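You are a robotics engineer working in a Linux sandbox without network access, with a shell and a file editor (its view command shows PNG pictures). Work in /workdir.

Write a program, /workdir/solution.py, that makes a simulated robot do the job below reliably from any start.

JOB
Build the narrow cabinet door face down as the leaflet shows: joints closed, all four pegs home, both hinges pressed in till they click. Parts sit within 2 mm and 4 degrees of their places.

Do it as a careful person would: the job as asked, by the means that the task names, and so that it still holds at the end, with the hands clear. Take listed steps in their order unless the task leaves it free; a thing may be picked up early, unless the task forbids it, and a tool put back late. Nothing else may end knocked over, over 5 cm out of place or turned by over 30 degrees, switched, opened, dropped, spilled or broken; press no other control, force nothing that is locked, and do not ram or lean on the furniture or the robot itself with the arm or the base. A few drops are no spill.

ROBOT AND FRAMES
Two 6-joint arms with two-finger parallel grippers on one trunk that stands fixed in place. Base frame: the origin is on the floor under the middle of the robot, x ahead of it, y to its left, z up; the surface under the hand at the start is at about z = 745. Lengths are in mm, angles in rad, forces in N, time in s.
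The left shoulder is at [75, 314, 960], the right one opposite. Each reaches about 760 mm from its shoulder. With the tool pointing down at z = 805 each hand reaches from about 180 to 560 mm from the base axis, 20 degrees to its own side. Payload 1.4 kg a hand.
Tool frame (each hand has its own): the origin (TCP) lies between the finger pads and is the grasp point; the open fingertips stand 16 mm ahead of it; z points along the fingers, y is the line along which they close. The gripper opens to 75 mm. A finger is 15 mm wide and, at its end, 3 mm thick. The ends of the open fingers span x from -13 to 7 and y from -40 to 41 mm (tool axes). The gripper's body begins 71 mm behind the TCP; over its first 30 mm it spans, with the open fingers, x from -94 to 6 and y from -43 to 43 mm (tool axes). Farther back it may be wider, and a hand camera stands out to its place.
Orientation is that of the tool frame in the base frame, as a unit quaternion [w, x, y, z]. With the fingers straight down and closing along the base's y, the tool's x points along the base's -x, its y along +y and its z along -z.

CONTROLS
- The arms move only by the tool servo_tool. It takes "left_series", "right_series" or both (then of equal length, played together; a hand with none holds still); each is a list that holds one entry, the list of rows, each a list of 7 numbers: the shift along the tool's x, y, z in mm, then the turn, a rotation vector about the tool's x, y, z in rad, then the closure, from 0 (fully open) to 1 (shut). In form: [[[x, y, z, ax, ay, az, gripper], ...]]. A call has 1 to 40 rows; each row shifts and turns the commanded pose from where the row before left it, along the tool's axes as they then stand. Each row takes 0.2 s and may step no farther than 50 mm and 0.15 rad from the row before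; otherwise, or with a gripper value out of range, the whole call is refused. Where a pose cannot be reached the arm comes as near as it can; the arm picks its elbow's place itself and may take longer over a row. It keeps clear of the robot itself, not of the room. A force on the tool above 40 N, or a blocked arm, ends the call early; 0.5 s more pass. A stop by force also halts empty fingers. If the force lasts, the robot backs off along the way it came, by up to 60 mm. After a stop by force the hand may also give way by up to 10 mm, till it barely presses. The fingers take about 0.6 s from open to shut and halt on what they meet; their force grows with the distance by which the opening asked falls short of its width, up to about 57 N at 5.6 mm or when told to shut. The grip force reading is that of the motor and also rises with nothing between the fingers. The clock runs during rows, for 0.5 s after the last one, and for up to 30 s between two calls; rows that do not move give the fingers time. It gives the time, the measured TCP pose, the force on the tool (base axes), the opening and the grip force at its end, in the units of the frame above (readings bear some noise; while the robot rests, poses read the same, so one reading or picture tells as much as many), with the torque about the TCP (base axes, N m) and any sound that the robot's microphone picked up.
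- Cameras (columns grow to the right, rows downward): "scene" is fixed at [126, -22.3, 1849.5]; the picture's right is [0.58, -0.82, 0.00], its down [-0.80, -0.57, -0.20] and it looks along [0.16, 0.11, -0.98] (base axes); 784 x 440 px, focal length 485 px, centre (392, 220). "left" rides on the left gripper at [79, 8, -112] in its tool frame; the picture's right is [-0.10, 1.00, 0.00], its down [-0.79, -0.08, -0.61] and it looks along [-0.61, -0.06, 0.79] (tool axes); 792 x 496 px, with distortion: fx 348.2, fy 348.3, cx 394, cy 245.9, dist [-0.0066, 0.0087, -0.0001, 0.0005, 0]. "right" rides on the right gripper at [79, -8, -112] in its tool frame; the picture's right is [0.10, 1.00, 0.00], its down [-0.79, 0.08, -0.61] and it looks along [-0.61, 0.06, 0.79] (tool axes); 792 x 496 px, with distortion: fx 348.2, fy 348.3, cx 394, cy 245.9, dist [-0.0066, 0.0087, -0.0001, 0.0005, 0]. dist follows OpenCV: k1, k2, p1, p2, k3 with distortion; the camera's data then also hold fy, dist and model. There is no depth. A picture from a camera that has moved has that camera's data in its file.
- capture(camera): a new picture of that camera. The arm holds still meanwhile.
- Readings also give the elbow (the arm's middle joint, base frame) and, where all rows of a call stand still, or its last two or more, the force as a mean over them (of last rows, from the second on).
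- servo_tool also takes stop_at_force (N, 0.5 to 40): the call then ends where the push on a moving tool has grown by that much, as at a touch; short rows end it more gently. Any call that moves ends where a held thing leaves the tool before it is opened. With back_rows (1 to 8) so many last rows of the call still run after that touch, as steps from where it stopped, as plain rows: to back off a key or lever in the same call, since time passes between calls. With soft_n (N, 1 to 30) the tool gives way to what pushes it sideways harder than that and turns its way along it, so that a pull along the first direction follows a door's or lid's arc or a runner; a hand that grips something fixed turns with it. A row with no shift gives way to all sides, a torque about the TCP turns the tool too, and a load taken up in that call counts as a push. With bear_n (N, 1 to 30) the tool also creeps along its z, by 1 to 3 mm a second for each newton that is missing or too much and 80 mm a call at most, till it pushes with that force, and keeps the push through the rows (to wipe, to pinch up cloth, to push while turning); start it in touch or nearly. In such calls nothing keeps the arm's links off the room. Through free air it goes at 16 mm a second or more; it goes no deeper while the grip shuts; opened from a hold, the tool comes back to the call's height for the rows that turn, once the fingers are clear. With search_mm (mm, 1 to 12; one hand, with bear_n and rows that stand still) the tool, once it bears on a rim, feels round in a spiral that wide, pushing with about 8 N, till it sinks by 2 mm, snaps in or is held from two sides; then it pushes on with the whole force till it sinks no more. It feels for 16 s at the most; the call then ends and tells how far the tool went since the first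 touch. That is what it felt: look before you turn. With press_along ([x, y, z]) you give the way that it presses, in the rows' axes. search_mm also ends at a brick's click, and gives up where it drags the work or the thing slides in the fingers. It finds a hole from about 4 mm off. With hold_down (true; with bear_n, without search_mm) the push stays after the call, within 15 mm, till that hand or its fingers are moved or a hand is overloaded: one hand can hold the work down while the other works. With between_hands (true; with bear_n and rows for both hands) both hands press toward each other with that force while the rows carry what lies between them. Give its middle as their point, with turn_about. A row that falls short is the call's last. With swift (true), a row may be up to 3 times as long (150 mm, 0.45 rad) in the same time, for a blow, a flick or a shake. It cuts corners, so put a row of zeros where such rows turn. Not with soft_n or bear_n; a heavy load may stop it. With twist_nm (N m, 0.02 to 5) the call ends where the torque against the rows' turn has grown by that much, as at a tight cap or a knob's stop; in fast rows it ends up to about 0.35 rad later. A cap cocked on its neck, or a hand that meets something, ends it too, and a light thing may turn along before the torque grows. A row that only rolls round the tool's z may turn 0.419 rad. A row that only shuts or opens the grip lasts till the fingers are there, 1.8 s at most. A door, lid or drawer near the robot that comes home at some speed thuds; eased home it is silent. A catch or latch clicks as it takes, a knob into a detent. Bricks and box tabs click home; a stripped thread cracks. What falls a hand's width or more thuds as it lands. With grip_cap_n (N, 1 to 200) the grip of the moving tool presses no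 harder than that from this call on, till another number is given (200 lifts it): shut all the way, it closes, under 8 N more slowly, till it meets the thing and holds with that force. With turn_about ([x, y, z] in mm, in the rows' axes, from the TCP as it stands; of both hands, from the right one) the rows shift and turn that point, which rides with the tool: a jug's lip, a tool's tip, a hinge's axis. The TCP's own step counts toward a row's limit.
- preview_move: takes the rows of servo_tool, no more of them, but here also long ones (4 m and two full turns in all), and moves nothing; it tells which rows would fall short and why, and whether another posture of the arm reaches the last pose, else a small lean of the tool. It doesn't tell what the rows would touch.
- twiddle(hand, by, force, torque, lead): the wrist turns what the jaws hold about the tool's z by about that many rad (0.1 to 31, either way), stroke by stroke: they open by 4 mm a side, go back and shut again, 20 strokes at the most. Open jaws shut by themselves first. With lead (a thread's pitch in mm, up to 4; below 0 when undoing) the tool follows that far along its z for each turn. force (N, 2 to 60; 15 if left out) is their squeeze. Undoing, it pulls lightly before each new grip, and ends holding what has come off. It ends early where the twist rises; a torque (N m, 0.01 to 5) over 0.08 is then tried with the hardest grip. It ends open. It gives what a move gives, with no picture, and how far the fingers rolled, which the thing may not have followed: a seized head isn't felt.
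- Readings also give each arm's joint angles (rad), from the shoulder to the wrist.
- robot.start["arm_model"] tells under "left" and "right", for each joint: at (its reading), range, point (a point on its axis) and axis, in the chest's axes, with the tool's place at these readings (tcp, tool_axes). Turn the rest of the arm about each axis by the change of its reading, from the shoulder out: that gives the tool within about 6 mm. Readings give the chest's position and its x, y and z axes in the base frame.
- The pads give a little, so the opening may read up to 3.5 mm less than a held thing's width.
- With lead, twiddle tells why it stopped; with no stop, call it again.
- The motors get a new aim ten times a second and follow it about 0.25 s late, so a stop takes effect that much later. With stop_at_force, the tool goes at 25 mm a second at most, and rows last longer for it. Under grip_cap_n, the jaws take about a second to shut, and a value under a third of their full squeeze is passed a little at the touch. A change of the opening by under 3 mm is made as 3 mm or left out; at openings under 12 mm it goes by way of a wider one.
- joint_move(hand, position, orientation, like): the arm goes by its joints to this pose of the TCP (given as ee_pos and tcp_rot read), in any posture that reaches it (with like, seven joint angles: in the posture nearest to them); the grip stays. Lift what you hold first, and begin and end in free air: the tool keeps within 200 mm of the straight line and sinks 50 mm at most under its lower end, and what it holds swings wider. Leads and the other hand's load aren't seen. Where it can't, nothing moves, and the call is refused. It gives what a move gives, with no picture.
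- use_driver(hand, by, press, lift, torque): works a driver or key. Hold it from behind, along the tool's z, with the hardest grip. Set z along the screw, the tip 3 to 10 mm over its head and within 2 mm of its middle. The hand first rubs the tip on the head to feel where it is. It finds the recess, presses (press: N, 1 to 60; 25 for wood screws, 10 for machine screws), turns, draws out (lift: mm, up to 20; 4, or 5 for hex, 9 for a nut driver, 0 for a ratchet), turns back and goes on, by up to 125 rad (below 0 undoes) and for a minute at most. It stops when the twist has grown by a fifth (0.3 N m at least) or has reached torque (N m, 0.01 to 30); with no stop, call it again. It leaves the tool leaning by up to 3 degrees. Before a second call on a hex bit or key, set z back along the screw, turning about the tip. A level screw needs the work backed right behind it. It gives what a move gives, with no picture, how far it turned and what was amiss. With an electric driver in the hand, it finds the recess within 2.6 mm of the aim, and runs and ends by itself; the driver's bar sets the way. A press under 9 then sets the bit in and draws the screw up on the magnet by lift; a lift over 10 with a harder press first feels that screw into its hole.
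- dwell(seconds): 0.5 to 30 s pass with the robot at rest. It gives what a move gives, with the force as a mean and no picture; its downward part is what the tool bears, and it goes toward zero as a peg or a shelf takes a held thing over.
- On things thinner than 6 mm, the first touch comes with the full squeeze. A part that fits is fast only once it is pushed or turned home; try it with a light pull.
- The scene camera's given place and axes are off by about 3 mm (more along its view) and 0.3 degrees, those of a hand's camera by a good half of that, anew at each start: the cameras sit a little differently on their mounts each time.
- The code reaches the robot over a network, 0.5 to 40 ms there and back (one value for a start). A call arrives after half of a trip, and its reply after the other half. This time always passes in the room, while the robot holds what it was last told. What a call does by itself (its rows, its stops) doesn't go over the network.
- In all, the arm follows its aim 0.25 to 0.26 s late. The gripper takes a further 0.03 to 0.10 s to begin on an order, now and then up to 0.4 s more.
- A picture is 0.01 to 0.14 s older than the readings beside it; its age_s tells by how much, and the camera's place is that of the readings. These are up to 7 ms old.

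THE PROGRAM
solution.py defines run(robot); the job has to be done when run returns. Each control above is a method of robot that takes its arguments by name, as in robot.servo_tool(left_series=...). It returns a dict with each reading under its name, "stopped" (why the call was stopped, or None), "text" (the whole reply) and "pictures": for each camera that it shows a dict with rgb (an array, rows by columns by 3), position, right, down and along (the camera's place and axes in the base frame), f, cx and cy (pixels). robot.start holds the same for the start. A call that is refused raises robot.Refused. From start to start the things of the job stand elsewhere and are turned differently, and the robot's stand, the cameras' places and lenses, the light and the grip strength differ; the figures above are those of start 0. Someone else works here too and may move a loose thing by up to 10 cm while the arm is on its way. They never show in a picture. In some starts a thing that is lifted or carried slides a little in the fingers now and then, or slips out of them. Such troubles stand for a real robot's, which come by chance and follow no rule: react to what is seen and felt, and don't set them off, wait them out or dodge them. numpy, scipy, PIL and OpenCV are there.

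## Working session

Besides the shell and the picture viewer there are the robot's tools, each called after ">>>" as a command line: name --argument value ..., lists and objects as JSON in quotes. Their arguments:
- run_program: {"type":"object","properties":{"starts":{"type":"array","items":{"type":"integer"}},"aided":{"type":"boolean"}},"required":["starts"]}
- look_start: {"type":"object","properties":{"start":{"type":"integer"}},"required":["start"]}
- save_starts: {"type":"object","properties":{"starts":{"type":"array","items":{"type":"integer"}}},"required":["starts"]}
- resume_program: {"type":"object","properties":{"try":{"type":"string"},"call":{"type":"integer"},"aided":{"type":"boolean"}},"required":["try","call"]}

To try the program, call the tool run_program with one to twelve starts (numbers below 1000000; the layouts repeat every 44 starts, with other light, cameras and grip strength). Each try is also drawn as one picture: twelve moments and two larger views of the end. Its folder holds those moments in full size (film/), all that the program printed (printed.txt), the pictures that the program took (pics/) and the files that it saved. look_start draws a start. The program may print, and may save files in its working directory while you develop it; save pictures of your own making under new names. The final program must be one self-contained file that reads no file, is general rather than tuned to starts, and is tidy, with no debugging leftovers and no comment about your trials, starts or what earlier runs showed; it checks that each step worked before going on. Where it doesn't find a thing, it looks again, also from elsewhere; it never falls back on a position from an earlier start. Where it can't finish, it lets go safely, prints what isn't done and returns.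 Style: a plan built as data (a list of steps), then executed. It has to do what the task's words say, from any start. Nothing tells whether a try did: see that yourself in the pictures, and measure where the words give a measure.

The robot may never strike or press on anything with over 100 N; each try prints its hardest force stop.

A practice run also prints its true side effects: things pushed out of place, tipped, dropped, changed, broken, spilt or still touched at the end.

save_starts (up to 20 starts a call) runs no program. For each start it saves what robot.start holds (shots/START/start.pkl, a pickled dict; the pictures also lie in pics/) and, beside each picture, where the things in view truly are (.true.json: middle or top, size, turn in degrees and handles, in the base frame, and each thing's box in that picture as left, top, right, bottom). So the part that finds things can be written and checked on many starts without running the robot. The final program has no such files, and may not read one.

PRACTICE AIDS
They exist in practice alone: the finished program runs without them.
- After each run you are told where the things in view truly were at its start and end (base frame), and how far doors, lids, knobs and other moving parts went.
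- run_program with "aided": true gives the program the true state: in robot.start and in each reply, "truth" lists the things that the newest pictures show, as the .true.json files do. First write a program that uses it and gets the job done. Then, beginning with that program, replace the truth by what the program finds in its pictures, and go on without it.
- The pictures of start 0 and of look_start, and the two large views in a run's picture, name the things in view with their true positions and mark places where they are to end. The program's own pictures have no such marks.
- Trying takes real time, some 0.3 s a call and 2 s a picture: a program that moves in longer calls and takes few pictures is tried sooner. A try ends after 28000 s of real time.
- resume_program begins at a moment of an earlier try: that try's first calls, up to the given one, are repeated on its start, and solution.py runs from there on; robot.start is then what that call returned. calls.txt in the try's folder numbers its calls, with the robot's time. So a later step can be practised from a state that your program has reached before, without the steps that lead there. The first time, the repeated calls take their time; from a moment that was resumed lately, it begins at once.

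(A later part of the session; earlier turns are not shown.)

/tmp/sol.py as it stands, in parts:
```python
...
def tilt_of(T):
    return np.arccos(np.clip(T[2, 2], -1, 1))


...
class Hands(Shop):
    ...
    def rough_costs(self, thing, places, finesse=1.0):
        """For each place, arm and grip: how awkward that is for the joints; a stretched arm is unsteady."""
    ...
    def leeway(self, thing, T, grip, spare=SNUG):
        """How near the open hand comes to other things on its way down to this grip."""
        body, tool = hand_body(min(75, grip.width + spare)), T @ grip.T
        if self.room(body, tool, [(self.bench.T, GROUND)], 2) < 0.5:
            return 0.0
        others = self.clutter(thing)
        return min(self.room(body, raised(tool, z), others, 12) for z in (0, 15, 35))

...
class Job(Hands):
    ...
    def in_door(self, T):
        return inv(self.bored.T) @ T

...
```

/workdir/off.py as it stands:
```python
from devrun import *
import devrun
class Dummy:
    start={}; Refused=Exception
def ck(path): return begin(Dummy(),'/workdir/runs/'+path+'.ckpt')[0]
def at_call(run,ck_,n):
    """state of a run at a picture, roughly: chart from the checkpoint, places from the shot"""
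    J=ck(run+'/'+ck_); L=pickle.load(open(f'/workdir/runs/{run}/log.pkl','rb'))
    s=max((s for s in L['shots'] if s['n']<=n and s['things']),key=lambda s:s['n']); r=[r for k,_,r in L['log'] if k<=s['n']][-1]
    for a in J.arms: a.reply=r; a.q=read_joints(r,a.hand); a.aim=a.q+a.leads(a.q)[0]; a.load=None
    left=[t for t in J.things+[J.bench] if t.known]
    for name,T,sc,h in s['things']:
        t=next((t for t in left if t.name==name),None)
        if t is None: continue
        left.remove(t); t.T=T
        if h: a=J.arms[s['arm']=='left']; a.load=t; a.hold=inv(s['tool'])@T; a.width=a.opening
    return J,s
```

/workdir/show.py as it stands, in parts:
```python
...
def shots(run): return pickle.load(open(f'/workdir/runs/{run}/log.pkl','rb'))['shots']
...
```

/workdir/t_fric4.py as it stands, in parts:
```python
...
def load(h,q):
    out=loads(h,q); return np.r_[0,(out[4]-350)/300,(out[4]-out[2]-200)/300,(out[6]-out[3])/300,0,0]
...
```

```bash
cd /workdir; awk -F'[][]' '$2>=483 && $2<=812' runs/045_start313/notes.txt | grep -v -e shove -e ckpt -e stooped -e 'over' -e '^ ' | cut -c1-200 | head -70
```

```text
[483] gauged 0.09 [0.97 0.47 0.34 0.33 0.31 0.34 0.24 0.24 0.27]
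[483] TRUTH walnupeg [426, 176, 777] y72 t90; walnupeg [444, -77, 775] y-74 t0; walnupeg [441, 171, 775] y30 t0;
[483] PASSED far right peg
[483] STEP near right peg 0 inf
[483] fetch peg left 7.46 True [-89.5  233.01   2.23] 50.02 grip [-15.05   0.    39.86] [ 0.87  0.   -0.5 ]
[492] SETBACK the peg is not between the fingers 
[495] find peg True
[501] hunt [-73.19 232.69] 0.49 [[  0.77   0.     0.64]
[501] TRUTH walnupeg [426, 176, 777] y72 t90; walnupeg [379, 278, 765] y3 t118; walnupeg [444, -77, 775] y-74 t0; walnupeg [441, 171, 775] y30 t0;
[503] STEP near right peg 1 inf
[503] fetch peg left 8.42 True [-88.99 232.71   2.16] 50.02 grip [-6.16  0.   39.18] [ 0.5   0.   -0.87]
[511] took peg left True 6.70 [ 0.03  0.   -0.6   0.04  0.02  0.04]
[513] hold left [14.18 -0.1  37.57] [ 1.31 19.86 -2.42]
[531] touch [-0.32  0.29 10.65  0.    0.    0.  ] [14.19 -0.09 37.56]
[538] pressed 7 [-0.47  0.43 10.4   0.    0.   -0.  ] [14.17 -0.09 37.56]
[551] pressed 13 [-0.53  0.47 10.36  0.01  0.   -0.  ] [14.15 -0.07 37.57]
[556] gauged -0.18 [0.97 0.33 0.34 0.39 0.28 0.24 0.23 0.22 0.26]
[556] TRUTH walnupeg [427, 176, 777] y72 t90; walnupeg [368, -78, 775] y-33 t180; walnupeg [444, -77, 775] y-74 t0; walnupeg [441, 171, 775] y30 t0;
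[556] PASSED near right peg
[556] STEP near left peg 0 inf
[556] fetch peg left 11.44 True [-13.04 141.18  23.79] 90.00 grip [-15.05   0.    39.86] [ 0.87  0.   -0.5 ]
[558] SETBACK the peg is not where it was 
[560] find peg True
[566] hunt [-19.18 127.45] 0.40 [[ -0.17  -0.99  -0.  ]
[566] TRUTH walnupeg [427, 176, 777] y72 t90; walnupeg [444, -77, 775] y-74 t0; walnupeg [441, 171, 775] y30 t0;
[568] STEP near left peg 1 inf
[568] fetch peg left 16.04 True [-25.04 146.43  23.63] 90.11 grip [-15.05   0.    39.86] [ 0.87  0.   -0.5 ]
[576] took peg left True 6.30 [-0.34 -0.51  2.42 -0.56 -0.16  0.16]
[578] hold left [28.38 -0.25 30.87] [ 26.38  22.25 -98.48]
[578] DROP peg 18 39
[579] stopped time: 1061.0
[579] SETBACK the left arm was stopped: injected: the held thing left the tool 
[583] find peg True
[589] hunt [-64.79 135.94] 0.52 [[ -0.87   0.5    0.  ]
[589] TRUTH walnupeg [393, 185, 777] y144 t90; walnupeg [444, -77, 775] y-74 t0; walnupeg [442, 171, 775] y30 t0;
[593] STEP near left peg 2 inf
[593] fetch peg left 13.94 True [-46.   127.61  23.57] 89.94 grip [-13.33  -3.57  38.69] [ 0.76  0.2  -0.62]
[603] took peg left True 6.30 [ 1.27 -0.07  3.3   0.15 -0.65 -0.01]
[605] hold left [-25.03  -0.    32.51] [-25.62 -31.14 -28.86]
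[622] touch [-1.04  0.93 20.09  0.01  0.01  0.  ] [-24.69   0.27  32.56]
[643] touch [ 0.17  0.94 17.73  0.01  0.    0.  ] [-24.56   0.26  32.59]
[662] touch [-0.69 -0.   17.08  0.    0.    0.01] [-24.48   0.28  32.61]
[685] touch [-0.92 -0.31 17.77  0.01 -0.    0.01] [-24.67   0.29  32.63]
[700] touch [ 1.61 -1.53 15.53 -0.   -0.01 -0.  ] [-24.83   0.28  32.52]
[713] touch [-0.65 -0.82 14.76 -0.    0.    0.  ] [-24.97   0.28  32.4 ]
[729] touch [ 0.64  2.5  15.17  0.    0.    0.  ] [-25.08   0.27  32.26]
[744] touch [ 0.91 -2.27 13.66 -0.   -0.01  0.  ] [-25.18   0.26  32.14]
[745] SETBACK the peg does not find its hole 
[747] SETBACK no clear way for the left arm 
[749] SETBACK no clear way for the left arm 
[751] SETBACK no clear way for the left arm 
[751] find peg True
[760] hunt [-89.22 129.04] 0.04 [[ -0.16  -0.96   0.24]
[760] TRUTH walnupeg [270, 332, 984] y181 t92; walnupeg [444, -78, 775] y-76 t0; walnupeg [442, 170, 775] y33 t0;
[778] stopped time: 1381.1
[778] SETBACK the left arm was stopped: stopped in row 18 (left hand): the held thing left the tool; the commanded pose is now the measured one 
[782] find peg False
[788] hunt [-183.07  285.71] 0.45 [[  -0.94    0.34   -0.  ]
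[788] TRUTH walnupeg [287, 324, 758] y175 t90; walnupeg [442, 170, 775] y33 t0;
[800] hunt (np.float64(-162.0), np.float64(280.0)) 0.57 [[  -0.99    0.17   -0.  ]
[800] TRUTH walnupeg [287, 324, 758] y175 t90; walnupeg [442, 170, 775] y33 t0;
[802] STEP near left peg 4 inf
[802] SETBACK the peg lies where no grip takes it to its place 
[804] find peg False
[810] hunt [-163.33  278.28] 0.53 [[  -0.99    0.17   -0.  ]
[810] TRUTH walnupeg [287, 324, 758] y175 t90; walnupeg [442, 170, 775] y33 t0;
[812] STEP near left peg 5 inf
[812] SETBACK the peg lies where no grip takes it to its place 
```

```bash
cd /workdir; awk -F'[][]' '$2>=369 && $2<=733' runs/045_start314/notes.txt | grep -v -e shove -e ckpt  -e '^ ' | cut -c1-200 | head -60
```

```text
left_elbow: [49.1, 298.0, 1222.0]
left_ee_pos: [491.5, 266.8, 830.4]
left_ee_pos: [486.2, 308.6, 829.3]
[369] STEP far left peg 2 inf
[369] fetch peg left 1.38 True [-38.05 238.14   5.68] 0.27 grip [-2.99 -0.8  40.  ] [ 0.17  0.04 -0.98]
[378] took peg left True 6.60 [-0.28 -0.08 -0.39  0.18  0.08 -0.02]
[380] hold left [ 1.6  -0.4  38.04] [  0.78 -10.09  15.12]
[385] over [ 0.08 -0.28  0.32 -0.01 -0.    0.01] [ 1.43 -0.41 38.35] [1.65 0.38 3.36]
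[386] stooped [-0.96 -0.24 12.73 -0.01  0.01  0.01] [1.33 0.14 0.08]
[395] touch [-0.59  0.2  12.14  0.    0.   -0.  ] [ 1.43 -0.41 38.35]
[403] pressed 7 [-0.97  0.54 12.39  0.   -0.    0.  ] [ 1.43 -0.41 38.35]
[410] pressed 13 [ 0.54  0.32 12.09 -0.   -0.01  0.  ] [ 1.43 -0.41 38.35]
[415] gauged 12.10 [0.47 0.4  0.45 0.46 0.45 0.47 0.5  0.44 0.4 ]
[415] TRUTH walnupeg [508, 268, 777] y-5 t90; walnupeg [489, 318, 758] y-90 t90; walnupeg [501, 426, 772] y0 t0; walnupeg [501, 381, 772] y0 t0;
[417] gauged 2.01 [0.2  0.27 0.17 0.15 0.15 0.14 0.14 0.14 0.18]
[417] TRUTH walnupeg [508, 268, 777] y-5 t90; walnupeg [489, 318, 758] y-90 t90; walnupeg [501, 426, 772] y0 t0; walnupeg [501, 381, 772] y0 t0;
[419] gauged -0.03 [0.17 0.1  0.1  0.1  0.08 0.09 0.09 0.07 0.1 ]
[419] TRUTH walnupeg [508, 268, 777] y-5 t90; walnupeg [489, 318, 758] y-90 t90; walnupeg [501, 426, 772] y0 t0; walnupeg [501, 381, 772] y0 t0;
[419] SETBACK the peg is not in its hole 
[421] find peg True
[427] hunt [ -5.86 122.8 ] 0.45 [[ -1.    -0.01   0.  ]
[427] TRUTH walnupeg [508, 268, 777] y-5 t90; walnupeg [489, 318, 758] y-90 t90; walnupeg [501, 426, 772] y0 t0; walnupeg [501, 381, 772] y0 t0;
[429] STEP far left peg 3 inf
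[429] fetch peg left 4.77 True [ -5.79 236.27  -0.08] 0.05 grip [-2.99 -0.8  40.  ] [ 0.17  0.04 -0.98]
[440] took peg left True 6.90 [ 1.32 -0.94  0.44 -0.09 -0.59 -0.52]
[442] hold left [ 1.96 -0.31 39.62] [ 1.41 -9.39 14.78]
[469] over [-4.21 -0.39  2.26 -0.    0.01  0.  ] [ 1.92  0.19 39.56] [0.49 0.25 0.6 ]
[472] stooped [-6.92  0.07 15.1   0.    0.04 -0.  ] [ 2.54 -0.22 -5.31]
[481] touch [-6.04  0.55 15.36  0.    0.02  0.  ] [ 1.92  0.19 39.56]
[506] over [-4.91 -0.09  0.19  0.    0.02 -0.  ] [ 1.9   0.19 39.55] [0.5  0.24 0.62]
[509] stooped [-5.07 -1.43 16.02 -0.01  0.02 -0.01] [ 1.91 -0.08 -5.58]
[519] touch [-5.25 -1.09 15.61 -0.01  0.01 -0.  ] [ 1.89  0.19 39.54]
[544] over [-4.31 -0.93 -0.55 -0.    0.02 -0.  ] [ 1.87  0.14 39.51] [0.52 0.23 0.64]
[547] stooped [-4.51  0.4  15.07  0.    0.02  0.  ] [ 3.67  0.97 -4.56]
[558] touch [-1.28  0.68 15.33  0.    0.    0.  ] [ 1.85  0.14 39.49]
[583] over [-3.29  0.41 -1.26  0.   -0.    0.  ] [ 1.8   0.11 39.44] [0.54 0.24 0.66]
[586] stooped [-1.43  0.62 15.08  0.   -0.    0.01] [ 1.64 -0.12 -3.89]
[599] touch [-0.91  0.47 15.31 -0.    0.    0.  ] [ 1.79  0.1  39.44]
[620] over [-1.24  0.2  -1.08  0.   -0.01 -0.  ] [ 1.78  0.08 39.43] [0.56 0.26 0.68]
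[623] stooped [-1.77  1.92 15.35  0.01 -0.    0.  ] [ 0.84  0.06 -5.27]
[630] touch [-1.15  0.74 15.26  0.   -0.    0.  ] [ 1.78  0.08 39.43]
[646] over [-0.98  0.02 -0.95 -0.01 -0.01  0.01] [ 1.78  0.06 39.41] [0.58 0.25 0.71]
[649] stooped [-1.52 -1.49 15.59 -0.01 -0.01  0.01] [ 1.5   0.05 -5.31]
[656] touch [-1.81 -0.72 15.37  0.   -0.    0.  ] [ 1.79  0.06 39.42]
[664] over [ 0.1  -0.32  0.2   0.   -0.01  0.  ] [ 1.79  0.03 39.41] [0.6  0.26 0.72]
[666] stooped [-4.2  -0.71 15.16  0.01  0.   -0.01] [-0.18 -0.04 -4.6 ]
[674] touch [-2.69  0.65 15.34  0.   -0.    0.  ] [ 1.79  0.03 39.41]
[699] over [-2.24 -0.67  1.17 -0.01 -0.02 -0.01] [ 2.48 -0.07 38.93] [3.08 0.38 3.46]
[701] stooped [-2.48  0.46 15.64 -0.01 -0.01 -0.01] [ 0.49 -0.12 -4.82]
[711] touch [-1.72  0.23 15.88 -0.    0.   -0.  ] [ 2.73 -0.1  38.7 ]
[712] SETBACK the peg does not find its hole 
[714] DROP peg 4 11
[715] stopped time: 1126.8
left_ee_pos: [422.1, 327.4, 809.5]
[715] SETBACK the left arm was stopped: injected: the held thing left the tool 
[719] find peg True
[725] hunt [-74.38 181.67] 0.11 [[ -0.98  -0.18   0.  ]
[725] TRUTH walnupeg [495, 269, 775] y-34 t0; walnupeg [490, 318, 758] y-90 t90; walnupeg [501, 426, 772] y0 t0; walnupeg [465, 347, 758] y56 t90;
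[731] hunt (np.float64(-38.0), np.float64(204.0)) 0.58 [[ -0.49  -0.87   0.  ]
[731] TRUTH walnupeg [495, 269, 775] y-34 t0; walnupeg [490, 318, 758] y-90 t90; walnupeg [501, 426, 772] y0 t0; walnupeg [465, 347, 758] y56 t90;
```

```bash
cd /workdir; awk -F'[][]' '$2>=1655 && $2<=1682' runs/045_start314/notes.txt | grep -v -e shove -e ckpt  -e '^ ' | cut -c1-250 | head -30; cat > t_ng.py <<'EOF'
from off import *
J=ck(sys.argv[1]+'/'+sys.argv[2])
for p in J.pegs+J.hinges: print(p.name,p.known,p.joined,bool(p.seat),p.tumbled,J.in_door(p.T)[:3,3],J.in_door(p.T)[:3,2])
for p in J.pegs:
    if p.joined: continue
    rc=J.rough_costs(p,[p.T])[0]; n=len(p.grips)
    ok=[k for k in range(n) if np.isfinite(min(rc[k],rc[k+n]))]
    lw=[J.leeway(p,p.T,p.grips[k]) for k in ok]
    print(len(ok),np.round(sorted(lw)[::-1][:20],1))
EOF
python3 t_ng.py 045_start314 s6; sed -n '/^PANEL/,+3p' src/p2_shapes.py
```

```text
[1656] pressed 19 [ 1.    0.59  1.3   0.01 -0.01  0.  ] [-13.39   0.09  41.35]
[1661] gauged -0.10 [0.97 0.33 0.27 0.32 0.35 0.23 0.22 0.21 0.22]
[1661] TRUTH walnupeg [495, 267, 775] y-13 t0; walnupeg [489, 19, 775] y-54 t180; walnupeg [450, 108, 770] y-4 t90; walnupeg [466, 347, 758] y56 t90;
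[1661] PASSED far right peg
[1661] STEP near right peg 0 inf
[1661] SETBACK the peg lies where no grip takes it to its place 
[1663] find peg False
[1669] hunt [-36.36 200.51] 0.53 [[ -0.49  -0.87   0.  ]
[1669] TRUTH walnupeg [495, 267, 775] y-13 t0; walnupeg [489, 19, 775] y-54 t180; walnupeg [450, 108, 770] y-4 t90; walnupeg [466, 347, 758] y56 t90;
[1671] STEP near right peg 1 inf
[1671] SETBACK the peg lies where no grip takes it to its place 
[1673] find peg False
[1679] hunt [-34.45 201.32] 0.51 [[ -0.49  -0.87   0.  ]
[1679] TRUTH walnupeg [495, 267, 775] y-13 t0; walnupeg [489, 19, 775] y-54 t180; walnupeg [450, 108, 770] y-4 t90; walnupeg [466, 347, 758] y56 t90;
[1681] STEP near right peg 2 inf
[1681] SETBACK the peg lies where no grip takes it to its place 
peg True True True True [-12. 124.   3.] [0. 0. 1.]
peg True True True True [ -12. -124.    3.] [0. 0. 1.]
peg True False False True [-34.71 218.84   3.77] [-0.49 -0.87 -0.  ]
peg True False False True [-42.76 218.14   3.57] [-0.47 -0.88  0.  ]
hinge True False False False [-103.64  286.97   22.03] [-0.97 -0.01 -0.24]
hinge True False False False [-298.73  113.8    15.55] [ 0.99  0.06 -0.11]
57 [ 0.   0.   0.   0.   0.   0.  -0.3 -0.3 -0.3 -1.3 -1.4 -1.4 -1.4 -1.4 -1.5 -1.5 -1.5 -1.6 -1.6 -1.6]
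60 [ 0.   0.   0.   0.   0.   0.  -0.2 -0.4 -0.7 -1.  -1.  -1.2 -1.2 -1.3 -1.4 -1.4 -1.4 -1.5 -1.5 -1.5]
PANEL = Shape([box((-29.5, 29.5), (-103, 103), (6.5, 12)), box((-17, 17), (-91, 91), (0, 6.5))])
PEG = Shape([drum(0, 0, [(2.55, 0), (3.75, 2), (3.75, 34), (2.55, 36)], 12)], step=1.5, bright=False, contrast=0.4)
HELD_PEG = Shape(PEG.solids, [(0, 0, 36, 2.55)], step=1.5, bright=False, contrast=0.4)
```

```bash
cd /workdir; cat > t_pegslid2.py <<'EOF'
from show import *
import glob,os
np.set_printoptions(precision=2,suppress=True,linewidth=200)
tot=0;aid=0
for run in sorted(glob.glob('runs/0[34]*_*')):
    run=run[5:]
    if not os.path.exists(f'runs/{run}/log.pkl'): continue
    try: S=shots(run)
    except Exception: continue
    carries=[];cur=None;prev=None
    for s in S:
        pg=[(T,sc) for n,T,sc,h in s['things'] if h and n=='peg']
        if not pg: cur=None; prev=s; continue
        T,sc=pg[0]
        if cur is None:
            P=[X for n,X,sc_,h in prev['things'] if n=='peg']
            if not P: continue
            X=min(P,key=lambda X:np.linalg.norm(X[:2,3]-T[:2,3])); H0=inv(prev['tool'])@X
            cur=[];carries.append((H0,tilt_of(X),cur))
        mid=(T@at(z=18))[:3,3]; tr=None
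        c=[t for t in s['truth'] or [] if 'peg' in t['name']]
        if c:
            t=min(c,key=lambda t:np.linalg.norm(t['centre']-mid))
            if np.linalg.norm(t['centre']-mid)<25: tr=min(t['tilt'],180-t['tilt'])
        cur.append((s['n'],sc or 0,inv(s['tool'])@T,tilt_of(T)/DEG,tr,tilt_of(s['tool']@H0)/DEG))
    for H0,t0,c in carries:
        tot+=1; aid+=c[0][4] is not None
        p=lambda H:np.degrees(np.arctan2(H[0,2],-H[2,2]))
        d=[p(x[2])-p(H0) for x in c[:4]]
        e0=[abs(x[5]-x[4]) for x in c[:4] if x[4] is not None]
        if max(map(abs,d))>2.5 or e0 and max(e0)>3.5:
            print(run,c[0][0],len(c),'lying' if t0>.5 else 'stand','pitch %.0f'%p(H0),'d',np.round(d,1),'sc',np.round([x[1] for x in c[:4]],2),'est/orig/true',[(round(x[3]),round(x[5]),x[4]) for x in c[:4]])
print(tot,aid)
EOF
timeout 570 python3 t_pegslid2.py
```

```text
032_start30 425 8 stand pitch -10 d [-0.  -0.  -0.   5.8] sc [0.42 0.   0.37 0.5 ] est/orig/true [(0, 0, 1), (1, 1, 1), (1, 1, 1), (6, 0, 0)]
032_start38 470 9 stand pitch -20 d [1.5 1.7 3.9 3.2] sc [0.63 0.78 0.81 0.74] est/orig/true [(1, 0, 0), (1, 1, 1), (4, 1, 3), (1, 2, 1)]
032_start38 753 6 stand pitch -40 d [5.3 6.4 7.  7. ] sc [0.57 0.54 0.65 0.65] est/orig/true [(5, 0, 0), (2, 5, 5), (0, 7, 7), (1, 6, 6)]
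032_start9 449 7 stand pitch 0 d [0.  0.  0.  3.8] sc [0.57 0.47 0.62 0.54] est/orig/true [(0, 0, 0), (0, 0, 0), (0, 0, 1), (5, 1, 1)]
032_start9 759 4 stand pitch 0 d [ 0.   1.5  1.3 33.2] sc [0.   0.59 0.73 0.67] est/orig/true [(1, 1, 2), (1, 1, 2), (1, 2, 2), (31, 2, 1)]
037_start29 386 8 stand pitch -40 d [5.6 5.7 5.3 5.5] sc [0.86 0.81 0.87 0.91] est/orig/true [(6, 0, 0), (1, 5, 5), (1, 6, 5), (0, 6, 6)]
037_start9 298 12 stand pitch 0 d [1.4 2.5 3.1 3.4] sc [0.82 0.65 0.77 0.72] est/orig/true [(1, 0, 1), (1, 2, 0), (0, 3, 2), (0, 3, 2)]
040_start114 548 5 stand pitch -20 d [-0.   3.4  3.3  3.2] sc [0.78 0.84 0.76 0.7 ] est/orig/true [(0, 0, None), (3, 0, None), (0, 3, None), (0, 4, None)]
040_start121 483 7 stand pitch -30 d [0.  0.  2.6 2.9] sc [0.88 0.74 0.81 0.84] est/orig/true [(0, 0, None), (1, 1, None), (2, 0, None), (0, 3, None)]
040_start93 457 11 stand pitch 0 d [0.  0.  2.4 2.9] sc [0.97 0.77 0.82 0.89] est/orig/true [(0, 0, None), (0, 0, None), (2, 0, None), (1, 3, None)]
044_start311 650 1 lying pitch 70 d [-13.1] sc [0.67] est/orig/true [(77, 90, 60)]
045_start313 513 6 lying pitch -30 d [-0. -0. -0. -0.] sc [0.75 0.7  0.79 0.79] est/orig/true [(50, 50, 62), (0, 0, 12), (0, 0, 12), (0, 0, 12)]
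045_start313 605 22 lying pitch 52 d [0. 0. 0. 0.] sc [0.   0.85 0.73 0.76] est/orig/true [(90, 90, 90), (1, 1, 1), (0, 0, 1), (1, 1, 8)]
045_start314 380 6 stand pitch -10 d [-3.4 -2.8 -2.8 -2.8] sc [0.89 0.89 0.79 0.  ] est/orig/true [(3, 0, 1), (1, 4, 3), (1, 3, 3), (0, 3, 2)]
045_start314 1394 23 lying pitch -60 d [0. 0. 0. 0.] sc [0.95 0.93 0.65 0.64] est/orig/true [(89, 89, 90), (1, 1, 3), (2, 2, 21), (2, 2, 22)]
045_start314 1612 7 lying pitch 45 d [-13.1  -1.4  -1.3 -14.7] sc [0.74 0.6  0.73 0.82] est/orig/true [(77, 90, 90), (12, 13, 14), (0, 2, 3), (13, 2, 2)]
045_start317 660 5 lying pitch -59 d [-0.5 -2.5 -3.3 -3.3] sc [0.77 0.75 0.76 0.  ] est/orig/true [(91, 91, 90), (3, 0, 3), (1, 2, 3), (1, 3, 4)]
045_start320 656 8 lying pitch -58 d [2.1 2.4 2.9 3.3] sc [0.88 0.92 0.95 0.9 ] est/orig/true [(88, 90, 90), (1, 3, 4), (1, 3, 3), (0, 3, 5)]
045_start321 548 6 lying pitch -58 d [1.2 1.7 1.7 4.5] sc [0.78 0.78 0.75 0.67] est/orig/true [(89, 90, 90), (0, 1, 2), (1, 1, 2), (4, 2, 3)]
045_start323 372 33 stand pitch -40 d [6.1 6.5 5.8 6. ] sc [0.86 0.79 0.88 0.88] est/orig/true [(6, 0, 0), (1, 6, 6), (1, 7, 6), (0, 6, 6)]
045_start323 667 2 stand pitch -30 d [2.5 1.7] sc [0.83 0.68] est/orig/true [(3, 1, 11), (0, 2, 14)]
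045_start323 740 14 stand pitch -30 d [-5.4 -6.3 -6.6 -6.5] sc [0.84 0.84 0.82 0.82] est/orig/true [(5, 1, 13), (1, 5, 8), (1, 7, 7), (0, 7, 6)]
045_start323 851 7 stand pitch -20 d [-3.7  0.1 -0.2 -0.5] sc [0.73 0.73 0.77 0.8 ] est/orig/true [(4, 0, 0), (4, 4, 4), (0, 0, 0), (1, 1, 1)]
286 239
```

```bash
cd /workdir; cat > t_pegslid3.py <<'EOF'
from show import *
import glob,os
np.set_printoptions(precision=1,suppress=True,linewidth=200)
rows=[]
for run in sorted(glob.glob('runs/0[34]*_*')):
    run=run[5:]
    if not os.path.exists(f'runs/{run}/log.pkl') or run<'037': continue
    try: S=shots(run)
    except Exception: continue
    cur=None;prev=None
    for s in S:
        pg=[(T,sc) for n,T,sc,h in s['things'] if h and n=='peg']
        if not pg: cur=None; prev=s; continue
        T,sc=pg[0]
        if cur is None:
            P=[X for n,X,sc_,h in prev['things'] if n=='peg']
            if not P: continue
            X=min(P,key=lambda X:np.linalg.norm(X[:2,3]-T[:2,3])); H0=inv(prev['tool'])@X; cur=0
            H0[1,3]=(inv(s['tool'])@T)[1,3]
        cur+=1
        if cur!=3 or tilt_of(X)>.3 or not s['truth']: continue
        B=[X for n,X,sc_,h in s['things'] if n=='bored stile'][0]
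        tb=[t for t in s['truth'] if 'bored' in t['name']]; c=[t for t in s['truth'] if 'peg' in t['name']]
        if not tb or not c: continue
        mid=(T@at(z=18))[:3,3]; t=min(c,key=lambda t:np.linalg.norm(t['centre']-mid))
        if np.linalg.norm(t['centre']-mid)>25: continue
        tr=rz(-(tb[0]['yaw']+90)*DEG)@(np.array(t['centre'])-tb[0]['centre']+[0,0,9.5])
        e=(inv(B)@T@at(z=18))[:3,3]-tr; o=(inv(B)@s['tool']@H0@at(z=18))[:3,3]-tr
        rows.append(np.r_[e,o])
        if max(abs(e[2]+.6),abs(o[2]+.6))>1.8 or max(np.linalg.norm(e[:2]),np.linalg.norm(o[:2]))>2.5: print(run,s['n'],'%.2f'%(sc or 0),e,o)
rows=np.array(rows); np.set_printoptions(precision=2); print(len(rows),rows.mean(0),rows.std(0))
EOF
timeout 570 python3 t_pegslid3.py
```

```text
042_start18 683 0.65 [ 7.3  2.4 -5.2] [  1.6   1.1 -14.2]
045_start313 388 0.81 [ 1.4 -1.5 -2.3] [ 0.  -0.1 -4.9]
045_start314 385 0.79 [ 3.3 -0.2 -4.2] [ 0.1 -0.3 -6.7]
045_start323 978 0.78 [ 2.7 -1.1 -3.7] [ 0.4 -0.6 -4.4]
117 [ 0.16 -0.04 -0.86  0.03 -0.04 -0.95] [1.08 0.67 0.76 0.8  0.68 1.53]
```

```bash
cd /workdir; sed -i 's/^rows=np.array(rows);.*/rows=np.array(rows); np.save("v\/pegrows.npy",rows)/; s/rows.append(np.r_\[e,o\])/sight=unit((s["tool"]@H0-s["camera"])[:3,3]*(1,1,0)); rows.append(np.r_[e,o,sight[:2],sc or 0])/' t_pegslid3.py; timeout 570 python3 t_pegslid3.py >/dev/null; python3 - <<'EOF'
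import numpy as np
np.set_printoptions(precision=2,suppress=True)
r=np.load('/workdir/v/pegrows.npy'); s=r[:,6:8]
e=(r[:,:2]*s).sum(1); o=(r[:,3:5]*s).sum(1); k=(abs(r[:,5]+.9)<3)
d=e-o
print(k.sum(),'est',e[k].mean(),e[k].std(),'orig',o[k].mean(),o[k].std(),'d',d[k].mean(),d[k].std(),'corr',np.corrcoef(o[k],d[k])[0,1])
k&=abs(d)<1
print(k.sum(),'est',e[k].mean(),e[k].std(),'orig',o[k].mean(),o[k].std(),'d',d[k].mean(),d[k].std(),'corr',np.corrcoef(o[k],d[k])[0,1])
print('z',r[k,2].std(),r[k,5].std())
EOF
```

```text
113 est 0.08930389672659436 0.8140873954635034 orig 0.06461539065969606 0.8714272274984144 d 0.024688506066898323 0.44485376598993426 corr -0.3798996004615785
110 est 0.08546201276940628 0.8057653392254998 orig 0.07758999120589075 0.8715186571494425 d 0.007872021563515541 0.38481797890964203 corr -0.3851972526376561
z 0.4892163104592139 0.5342802214001375
```

```bash
cd /workdir; awk -F'[][]' '$2>=1382 && $2<=1548' runs/045_start314/notes.txt | grep -v -e shove -e ckpt  -e '^ ' -e left_ | cut -c1-160 | head -32; python3 show.py 045_start314 -l 1390 1420;  python3 show.py 045_start314 1394 1397 1402 1408 1420 1440 -c 3 -s 2 -k 290,280,500,480
```

```text
[1382] door pla [-100.   -1.    0.] -180.0; stile [6.5 0.4 0.1]
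[1382] TRUTH boredsti [507, 146, 763] y0 t0; plainsti [407, 146, 763] y180 t0; doorrai [457, 270, 763] y0 t0; doorrai [457, 22, 763] y180 t0; doorpan [456, 145,
[1382] fetch peg left 8.04 True [-169.09   89.11    3.49] 90.56 grip [-15.05   0.    39.86] [ 0.87  0.   -0.5 ]
[1392] took peg left True 6.30 [ 0.34  0.57  2.    0.33 -0.21  0.25]
[1394] hold left [27.65 -0.34 31.07] [-26.24  21.55 101.53]
[1420] over [-0.28  0.2  -1.04  0.    0.    0.  ] [27.59 -0.29 31.  ] [0.42 0.21 0.61]
[1423] stooped [-0.37  0.65 14.16  0.    0.01  0.  ] [ 2.01  0.01 -3.42]
[1429] touch [ 1.22  1.53 16.03 -0.   -0.01 -0.  ] [27.58 -0.28 30.98]
[1435] over [-0.36 -0.26 -0.48 -0.   -0.01 -0.01] [27.56 -0.27 30.96] [0.43 0.2  0.62]
[1436] stooped [-2.15  1.51 13.46 -0.    0.   -0.01] [ 0.54 -0.06 -1.58]
[1446] touch [-1.89  0.76 13.66  0.   -0.    0.  ] [27.55 -0.28 30.94]
[1450] over [ 1.08 -0.13  1.45 -0.01 -0.02  0.01] [27.54 -0.28 30.91] [0.45 0.2  0.63]
[1453] stooped [ 0.66 -0.04 13.92 -0.01 -0.01  0.01] [ 2.28 -1.24 -4.09]
[1458] touch [-0.01  0.62 13.65  0.   -0.    0.  ] [27.52 -0.26 30.89]
[1466] over [-0.63 -0.09 -0.75 -0.   -0.01  0.01] [27.52 -0.25 30.87] [0.46 0.2  0.63]
[1469] stooped [ 1.3  -0.07 14.21 -0.   -0.    0.01] [ 2.62 -0.54 -4.73]
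[1474] touch [ 1.16 -0.89 14.04 -0.   -0.   -0.  ] [27.5  -0.24 30.86]
[1477] over [-0.1   0.02 -0.72  0.   -0.    0.01] [27.51 -0.24 30.84] [0.47 0.2  0.64]
[1480] stooped [-0.76  1.52 13.32  0.    0.01  0.01] [ 1.82 -0.09 -4.25]
[1485] touch [ 1.56  2.13 13.53  0.   -0.01 -0.  ] [27.49 -0.22 30.83]
[1494] over [-0.15 -0.17 -0.3  -0.01 -0.01 -0.01] [27.49 -0.21 30.81] [0.48 0.2  0.65]
[1495] stooped [-2.24 -1.36 13.57 -0.01  0.   -0.01] [ 0.14 -0.21 -1.26]
[1503] touch [-0.82  0.48 14.22  0.   -0.    0.  ] [27.48 -0.21 30.79]
[1507] over [ 0.41 -0.37  0.79  0.   -0.    0.01] [27.47 -0.21 30.76] [0.49 0.2  0.66]
[1509] stooped [-3.44  0.23 13.63 -0.    0.01  0.01] [ 0.85 -0.7  -1.87]
[1516] touch [-1.84  1.22 13.41  0.   -0.01  0.  ] [27.46 -0.22 30.75]
[1519] over [ 0.44  0.28  1.19 -0.01 -0.02  0.02] [27.47 -0.23 30.74] [0.5  0.2  0.67]
[1521] stooped [-0.75 -0.05 13.44 -0.02 -0.    0.02] [ 0.96 -0.25 -2.02]
[1527] touch [-0.15  0.   12.81  0.   -0.   -0.  ] [27.48 -0.23 30.74]
[1535] pressed 7 [ 0.42 -0.79 12.24  0.   -0.01 -0.  ] [27.49 -0.24 30.74]
[1543] pressed 13 [ 3.08 -0.94  9.89 -0.01 -0.01 -0.  ] [27.47 -0.24 30.73]
[1548] gauged -0.04 [0.94 0.34 0.33 0.31 0.21 0.19 0.18 0.16 0.17]
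1392 l pla:0.91 hin:0.42 peg:0.66
1394 l pla:0.95 hin:0.33 *peg:0.95
1397 l bor:0.87 *peg:0.93
1406 l bor:0.73 *peg:0.65
1414 l bor:0.83 *peg:0.64
1420 l bor:0.84 *peg:0.76
```

View /workdir/v/a.png

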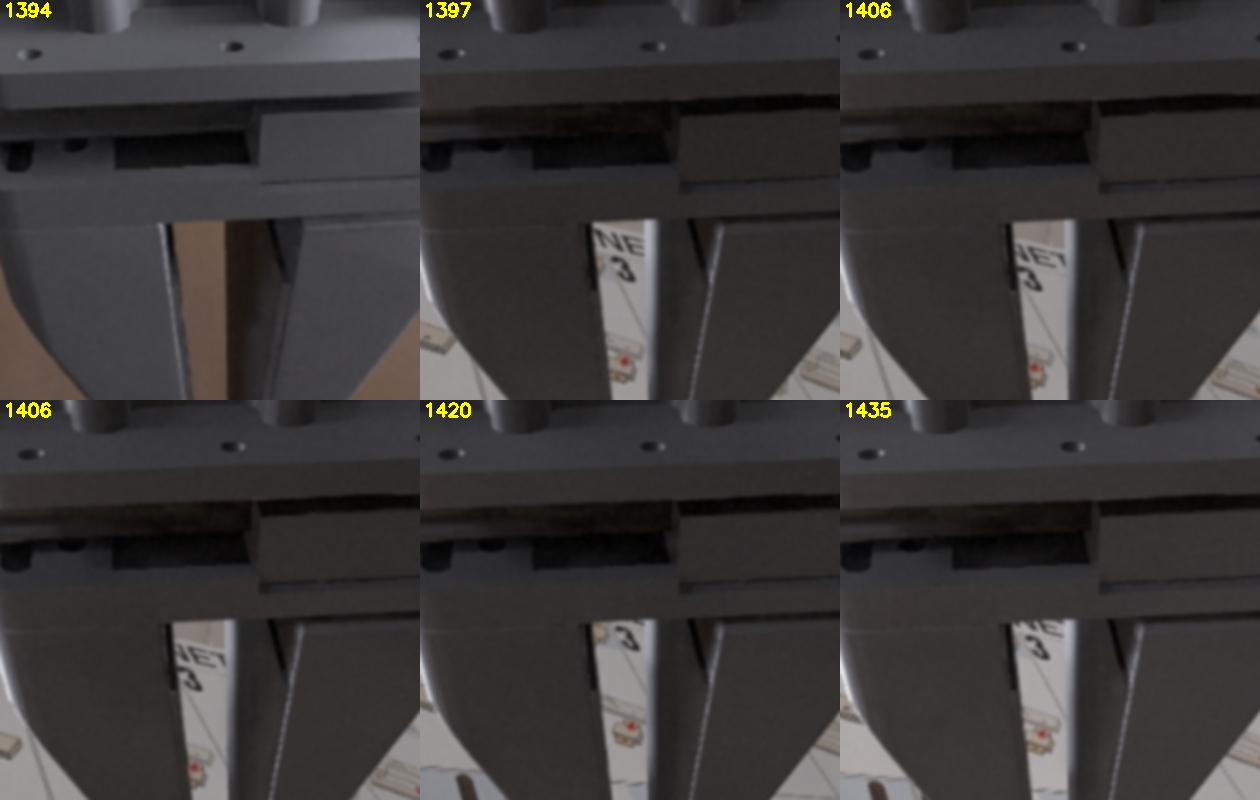

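```bash
cd /workdir; python3 show.py 045_start314 1394 1397 1406 1420 1429 1527 -c 3 -s 2 -k 290,100,500,300
```

```text
(no output)
```

View /workdir/v/a.png

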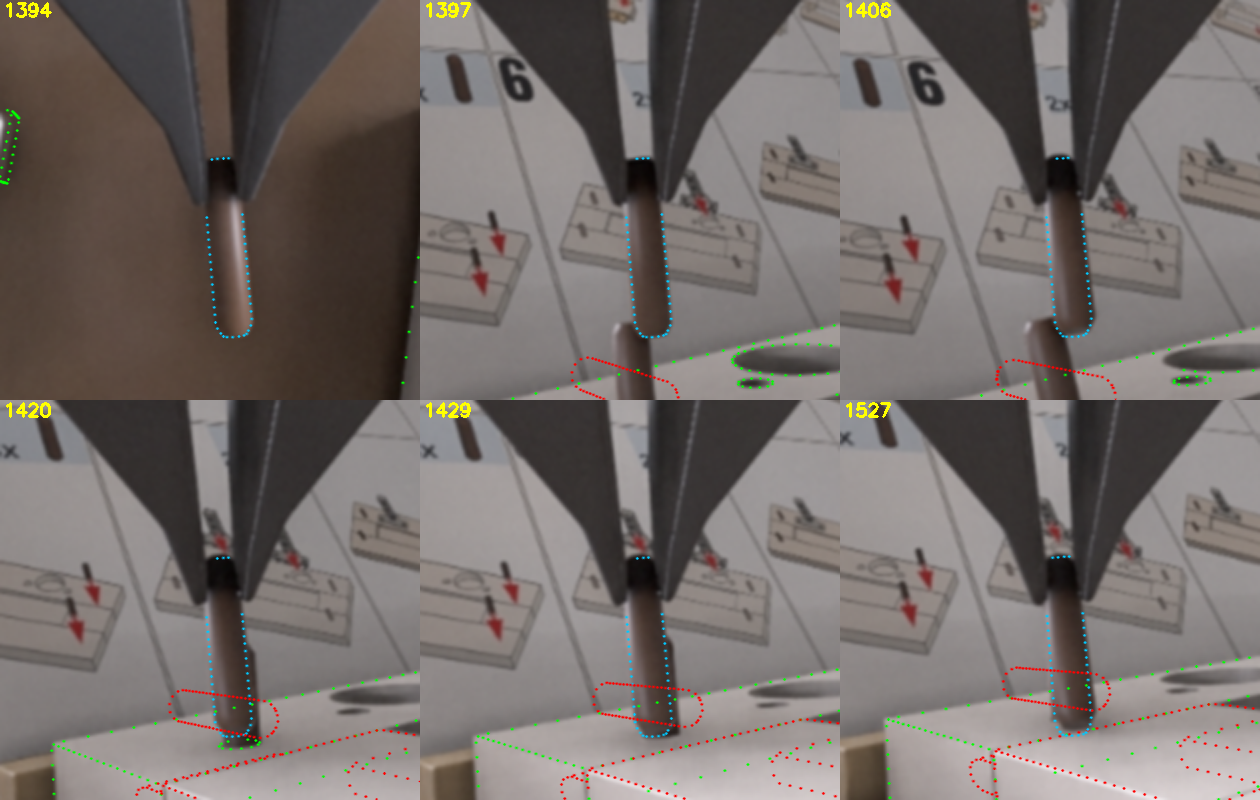

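```bash
cd /workdir; rm -rf old/src_045; cp -r src old/src_045; cat ed.py; sed -n 100,184p src/p2_shapes.py
```

```text
def sub(f,a,b,n=1):
    f='/workdir/'+f if not f.startswith('/') else f
    s=open(f).read(); assert a in s,(f,a[:60]); open(f,'w').write(s.replace(a,b,n))
def between(f,a,b,new):
    f='/workdir/'+f if not f.startswith('/') else f
    s=open(f).read(); i=s.index(a); j=s.index(b,i+1) if b else len(s); open(f,'w').write(s[:i]+new+s[j:])

    def seen_from(self, eye):
        """Which edge points show from eye, and toward which side of each the picture is lighter."""
        toward = unit(eye - self.edge)
        a, b = (self.face_a * toward).sum(1), (self.face_b * toward).sum(1)
        outline = (a > 0) != (b > 0)
        shows = outline | ((a > 0) & (b > 0) & (self.kind != self.SMOOTH))
        index = np.flatnonzero(shows & ((self.kind < self.LINE) | (a > 0.2)))
        for s in self.solids:
            index = index[~s.hides(eye, self.edge[index])]
        return index, np.where(outline[:, None], -(self.face_a + self.face_b), self.light)[index]


class Outline:
    """Lines that are seen whole, from one side."""
    bright, contrast = False, 1.0

    def __init__(self, lines, step=2.0):
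        pieces = [(a + t * (b - a), unit(b - a)) for line in lines for a, b in zip(line, line[1:])
                  for t in np.arange(0.5, np.linalg.norm(b - a), step) / np.linalg.norm(b - a)]
        self.edge, self.tangent = np.array(pieces).transpose(1, 0, 2)
        self.kind = np.full(len(pieces), Shape.LINE)

    def seen_from(self, eye):
        return np.arange(len(self.edge)), 0 * self.edge


def stile_shape(bored):
    holes = [(-12, y, 19, 4.15) for y in (-124, 124)]
    if bored:
        holes += [(3.5, y, 19, 17.6) for y in (-62, 62)] + [(-6, y + d, 19, 4.15) for y in (-62, 62) for d in (-24.5, 24.5)]
    return Shape([box((-26, 26), (-150, 150), (0, 19))], holes, [((-26, -141, 13), (-26, 141, 13), (-1, 0, 0), UP)])


def rail_shape():
    tenons = [Solid([(s * x, y, 9.5 + z * half) for x, half in ((24, 3), (48, 3), (52, 1.5)) for y in (-17, 17) for z in (-1, 1)])
              for s in (1, -1)]
    body = [box((-24, 24), (-26, 26), (13, 19)), box((-24, 24), (-19, 26), (6, 13)), box((-24, 24), (-26, 26), (0, 6))]
    return Shape(body + tenons, [(x, 0, 12.5, 4.4) for x in (-38, 38)], step=2)


def hinge_shape():
    cup = [drum(0, 0, [(16, 0), (17.4, 2.2), (17.4, 12)], 24), drum(0, 0, [(18, 12), (18, 13)], 24)]
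    flange = [box((-18.25, 0.5), (-32, 32), (12, 13))]
    dowels = [drum(-9.5, y, [(2.5, 0.5), (4.1, 3), (4.1, 12)], 10) for y in (-24.5, 24.5)]
    arm = [box((-4, 6.5), (-5.5, 5.5), (12, 23.5)), box((-5.5, 7.75), (-8, 8), (23.5, 72))]
    return Shape(cup + flange + dowels + arm, step=2, bright=False)


BORED_STILE, PLAIN_STILE, RAIL, HINGE = stile_shape(True), stile_shape(False), rail_shape(), hinge_shape()
FLANGE_DOWN, FLANGE_UP = pose(ry(-105 * DEG), (0, 0, 21)), pose(ry(99 * DEG), (0, 0, 20))
PROPPED = [pose(ry(pitch * DEG), (0, 0, height)) for pitch, height in ((-82, 16), (-120, 38), (78, 15), (115, 37))]
PANEL = Shape([box((-29.5, 29.5), (-103, 103), (6.5, 12)), box((-17, 17), (-91, 91), (0, 6.5))])
PEG = Shape([drum(0, 0, [(2.55, 0), (3.75, 2), (3.75, 34), (2.55, 36)], 12)], step=1.5, bright=False, contrast=0.4)
HELD_PEG = Shape(PEG.solids, [(0, 0, 36, 2.55)], step=1.5, bright=False, contrast=0.4)

BOARD_Z = 754.0
BOARD, FENCE, PEG_BLOCK = box((-280.5, 254.5), (-410, 410), (-9, 0)), box((31.6, 46), (-160, 160), (0, 14)), box((-62, 12), (223, 292), (0, 12))
BENCH = Shape([BOARD, FENCE, PEG_BLOCK], step=5, bright=False)
PEG_STORE = [(-50, 235), (-50, 280), (0, 235), (0, 280)]
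BENCH.blots = [Blot(x, y, 12, 4.6) for x, y in PEG_STORE]
LEAFLET = Body([Solid([(x, y, z) for x, z in ((52, 0), (218, 275), (250, 275), (250, 0)) for y in (-212, 212)])], 15)
BARE_BOARD = Body([box((-275, 140), (-405, 405), (-1, 0))], 20)
TABLE = Body([box((-900, 900), (-900, 900), (-60, -9))], 2000)
GROUND, FITTINGS = Body([BOARD] + TABLE.solids, 2000), Body([FENCE, PEG_BLOCK])
BESIDE_BOARD = Body([box((-280, 250), (-800, -425), (-9, 40))], 25)
SHELF = box((-100, 175), (-428, 428), (788, 857))
ROBOT = Body([box((-100, 180), (-428, 428), (788, 863))] + [drum(70, y, [(58, 863), (58, 1010)], 10) for y in (-300, 300)], 15)

FINGER = np.array([(7, 0, 15), (7, 2.5, 15), (-6, 0, 16.4), (-6, 2.5, 16.4), (7, 25, -56), (7, 27, -72), (7, 0, -72),
                   (-60, 0, -50), (-60, 14, -50), (-62, 0, -72), (-62, 27, -72)], float)
FINGER_OUTLINE = np.array([(-43.3, 0, -38), (-5.9, 0, 16.4), (7, 0.5, 13.8), (7, 2.1, 13.8), (7, 7, -13.2), (7, 18.2, -40)])
FINGERTIP = np.array([0.5, 0.0, 15.7])
FINGER_AXIS = np.array([0.3, 0.0, 0.954])
HANDS = {}


def hand_body(opening):
    """The fingers, the palm, the fingers' slides, the wrist and the camera, in the tool frame."""
    half = round(opening / 2)
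    if half not in HANDS:
        fingers = [Solid((FINGER + (0, half, 0)) * (1, s, 1)) for s in (1, -1)]
        HANDS[half] = Body(fingers + [box((-94, 7), (-48, 48), (-104, -64)), box((-94, -50), (-half - 22, half + 22), (-72, -50)),
                                      drum(-44, 0, [(36, -104), (36, -200)], 8), box((0, 98), (-26, 26), (-140, -94))])
    return HANDS[half]
```

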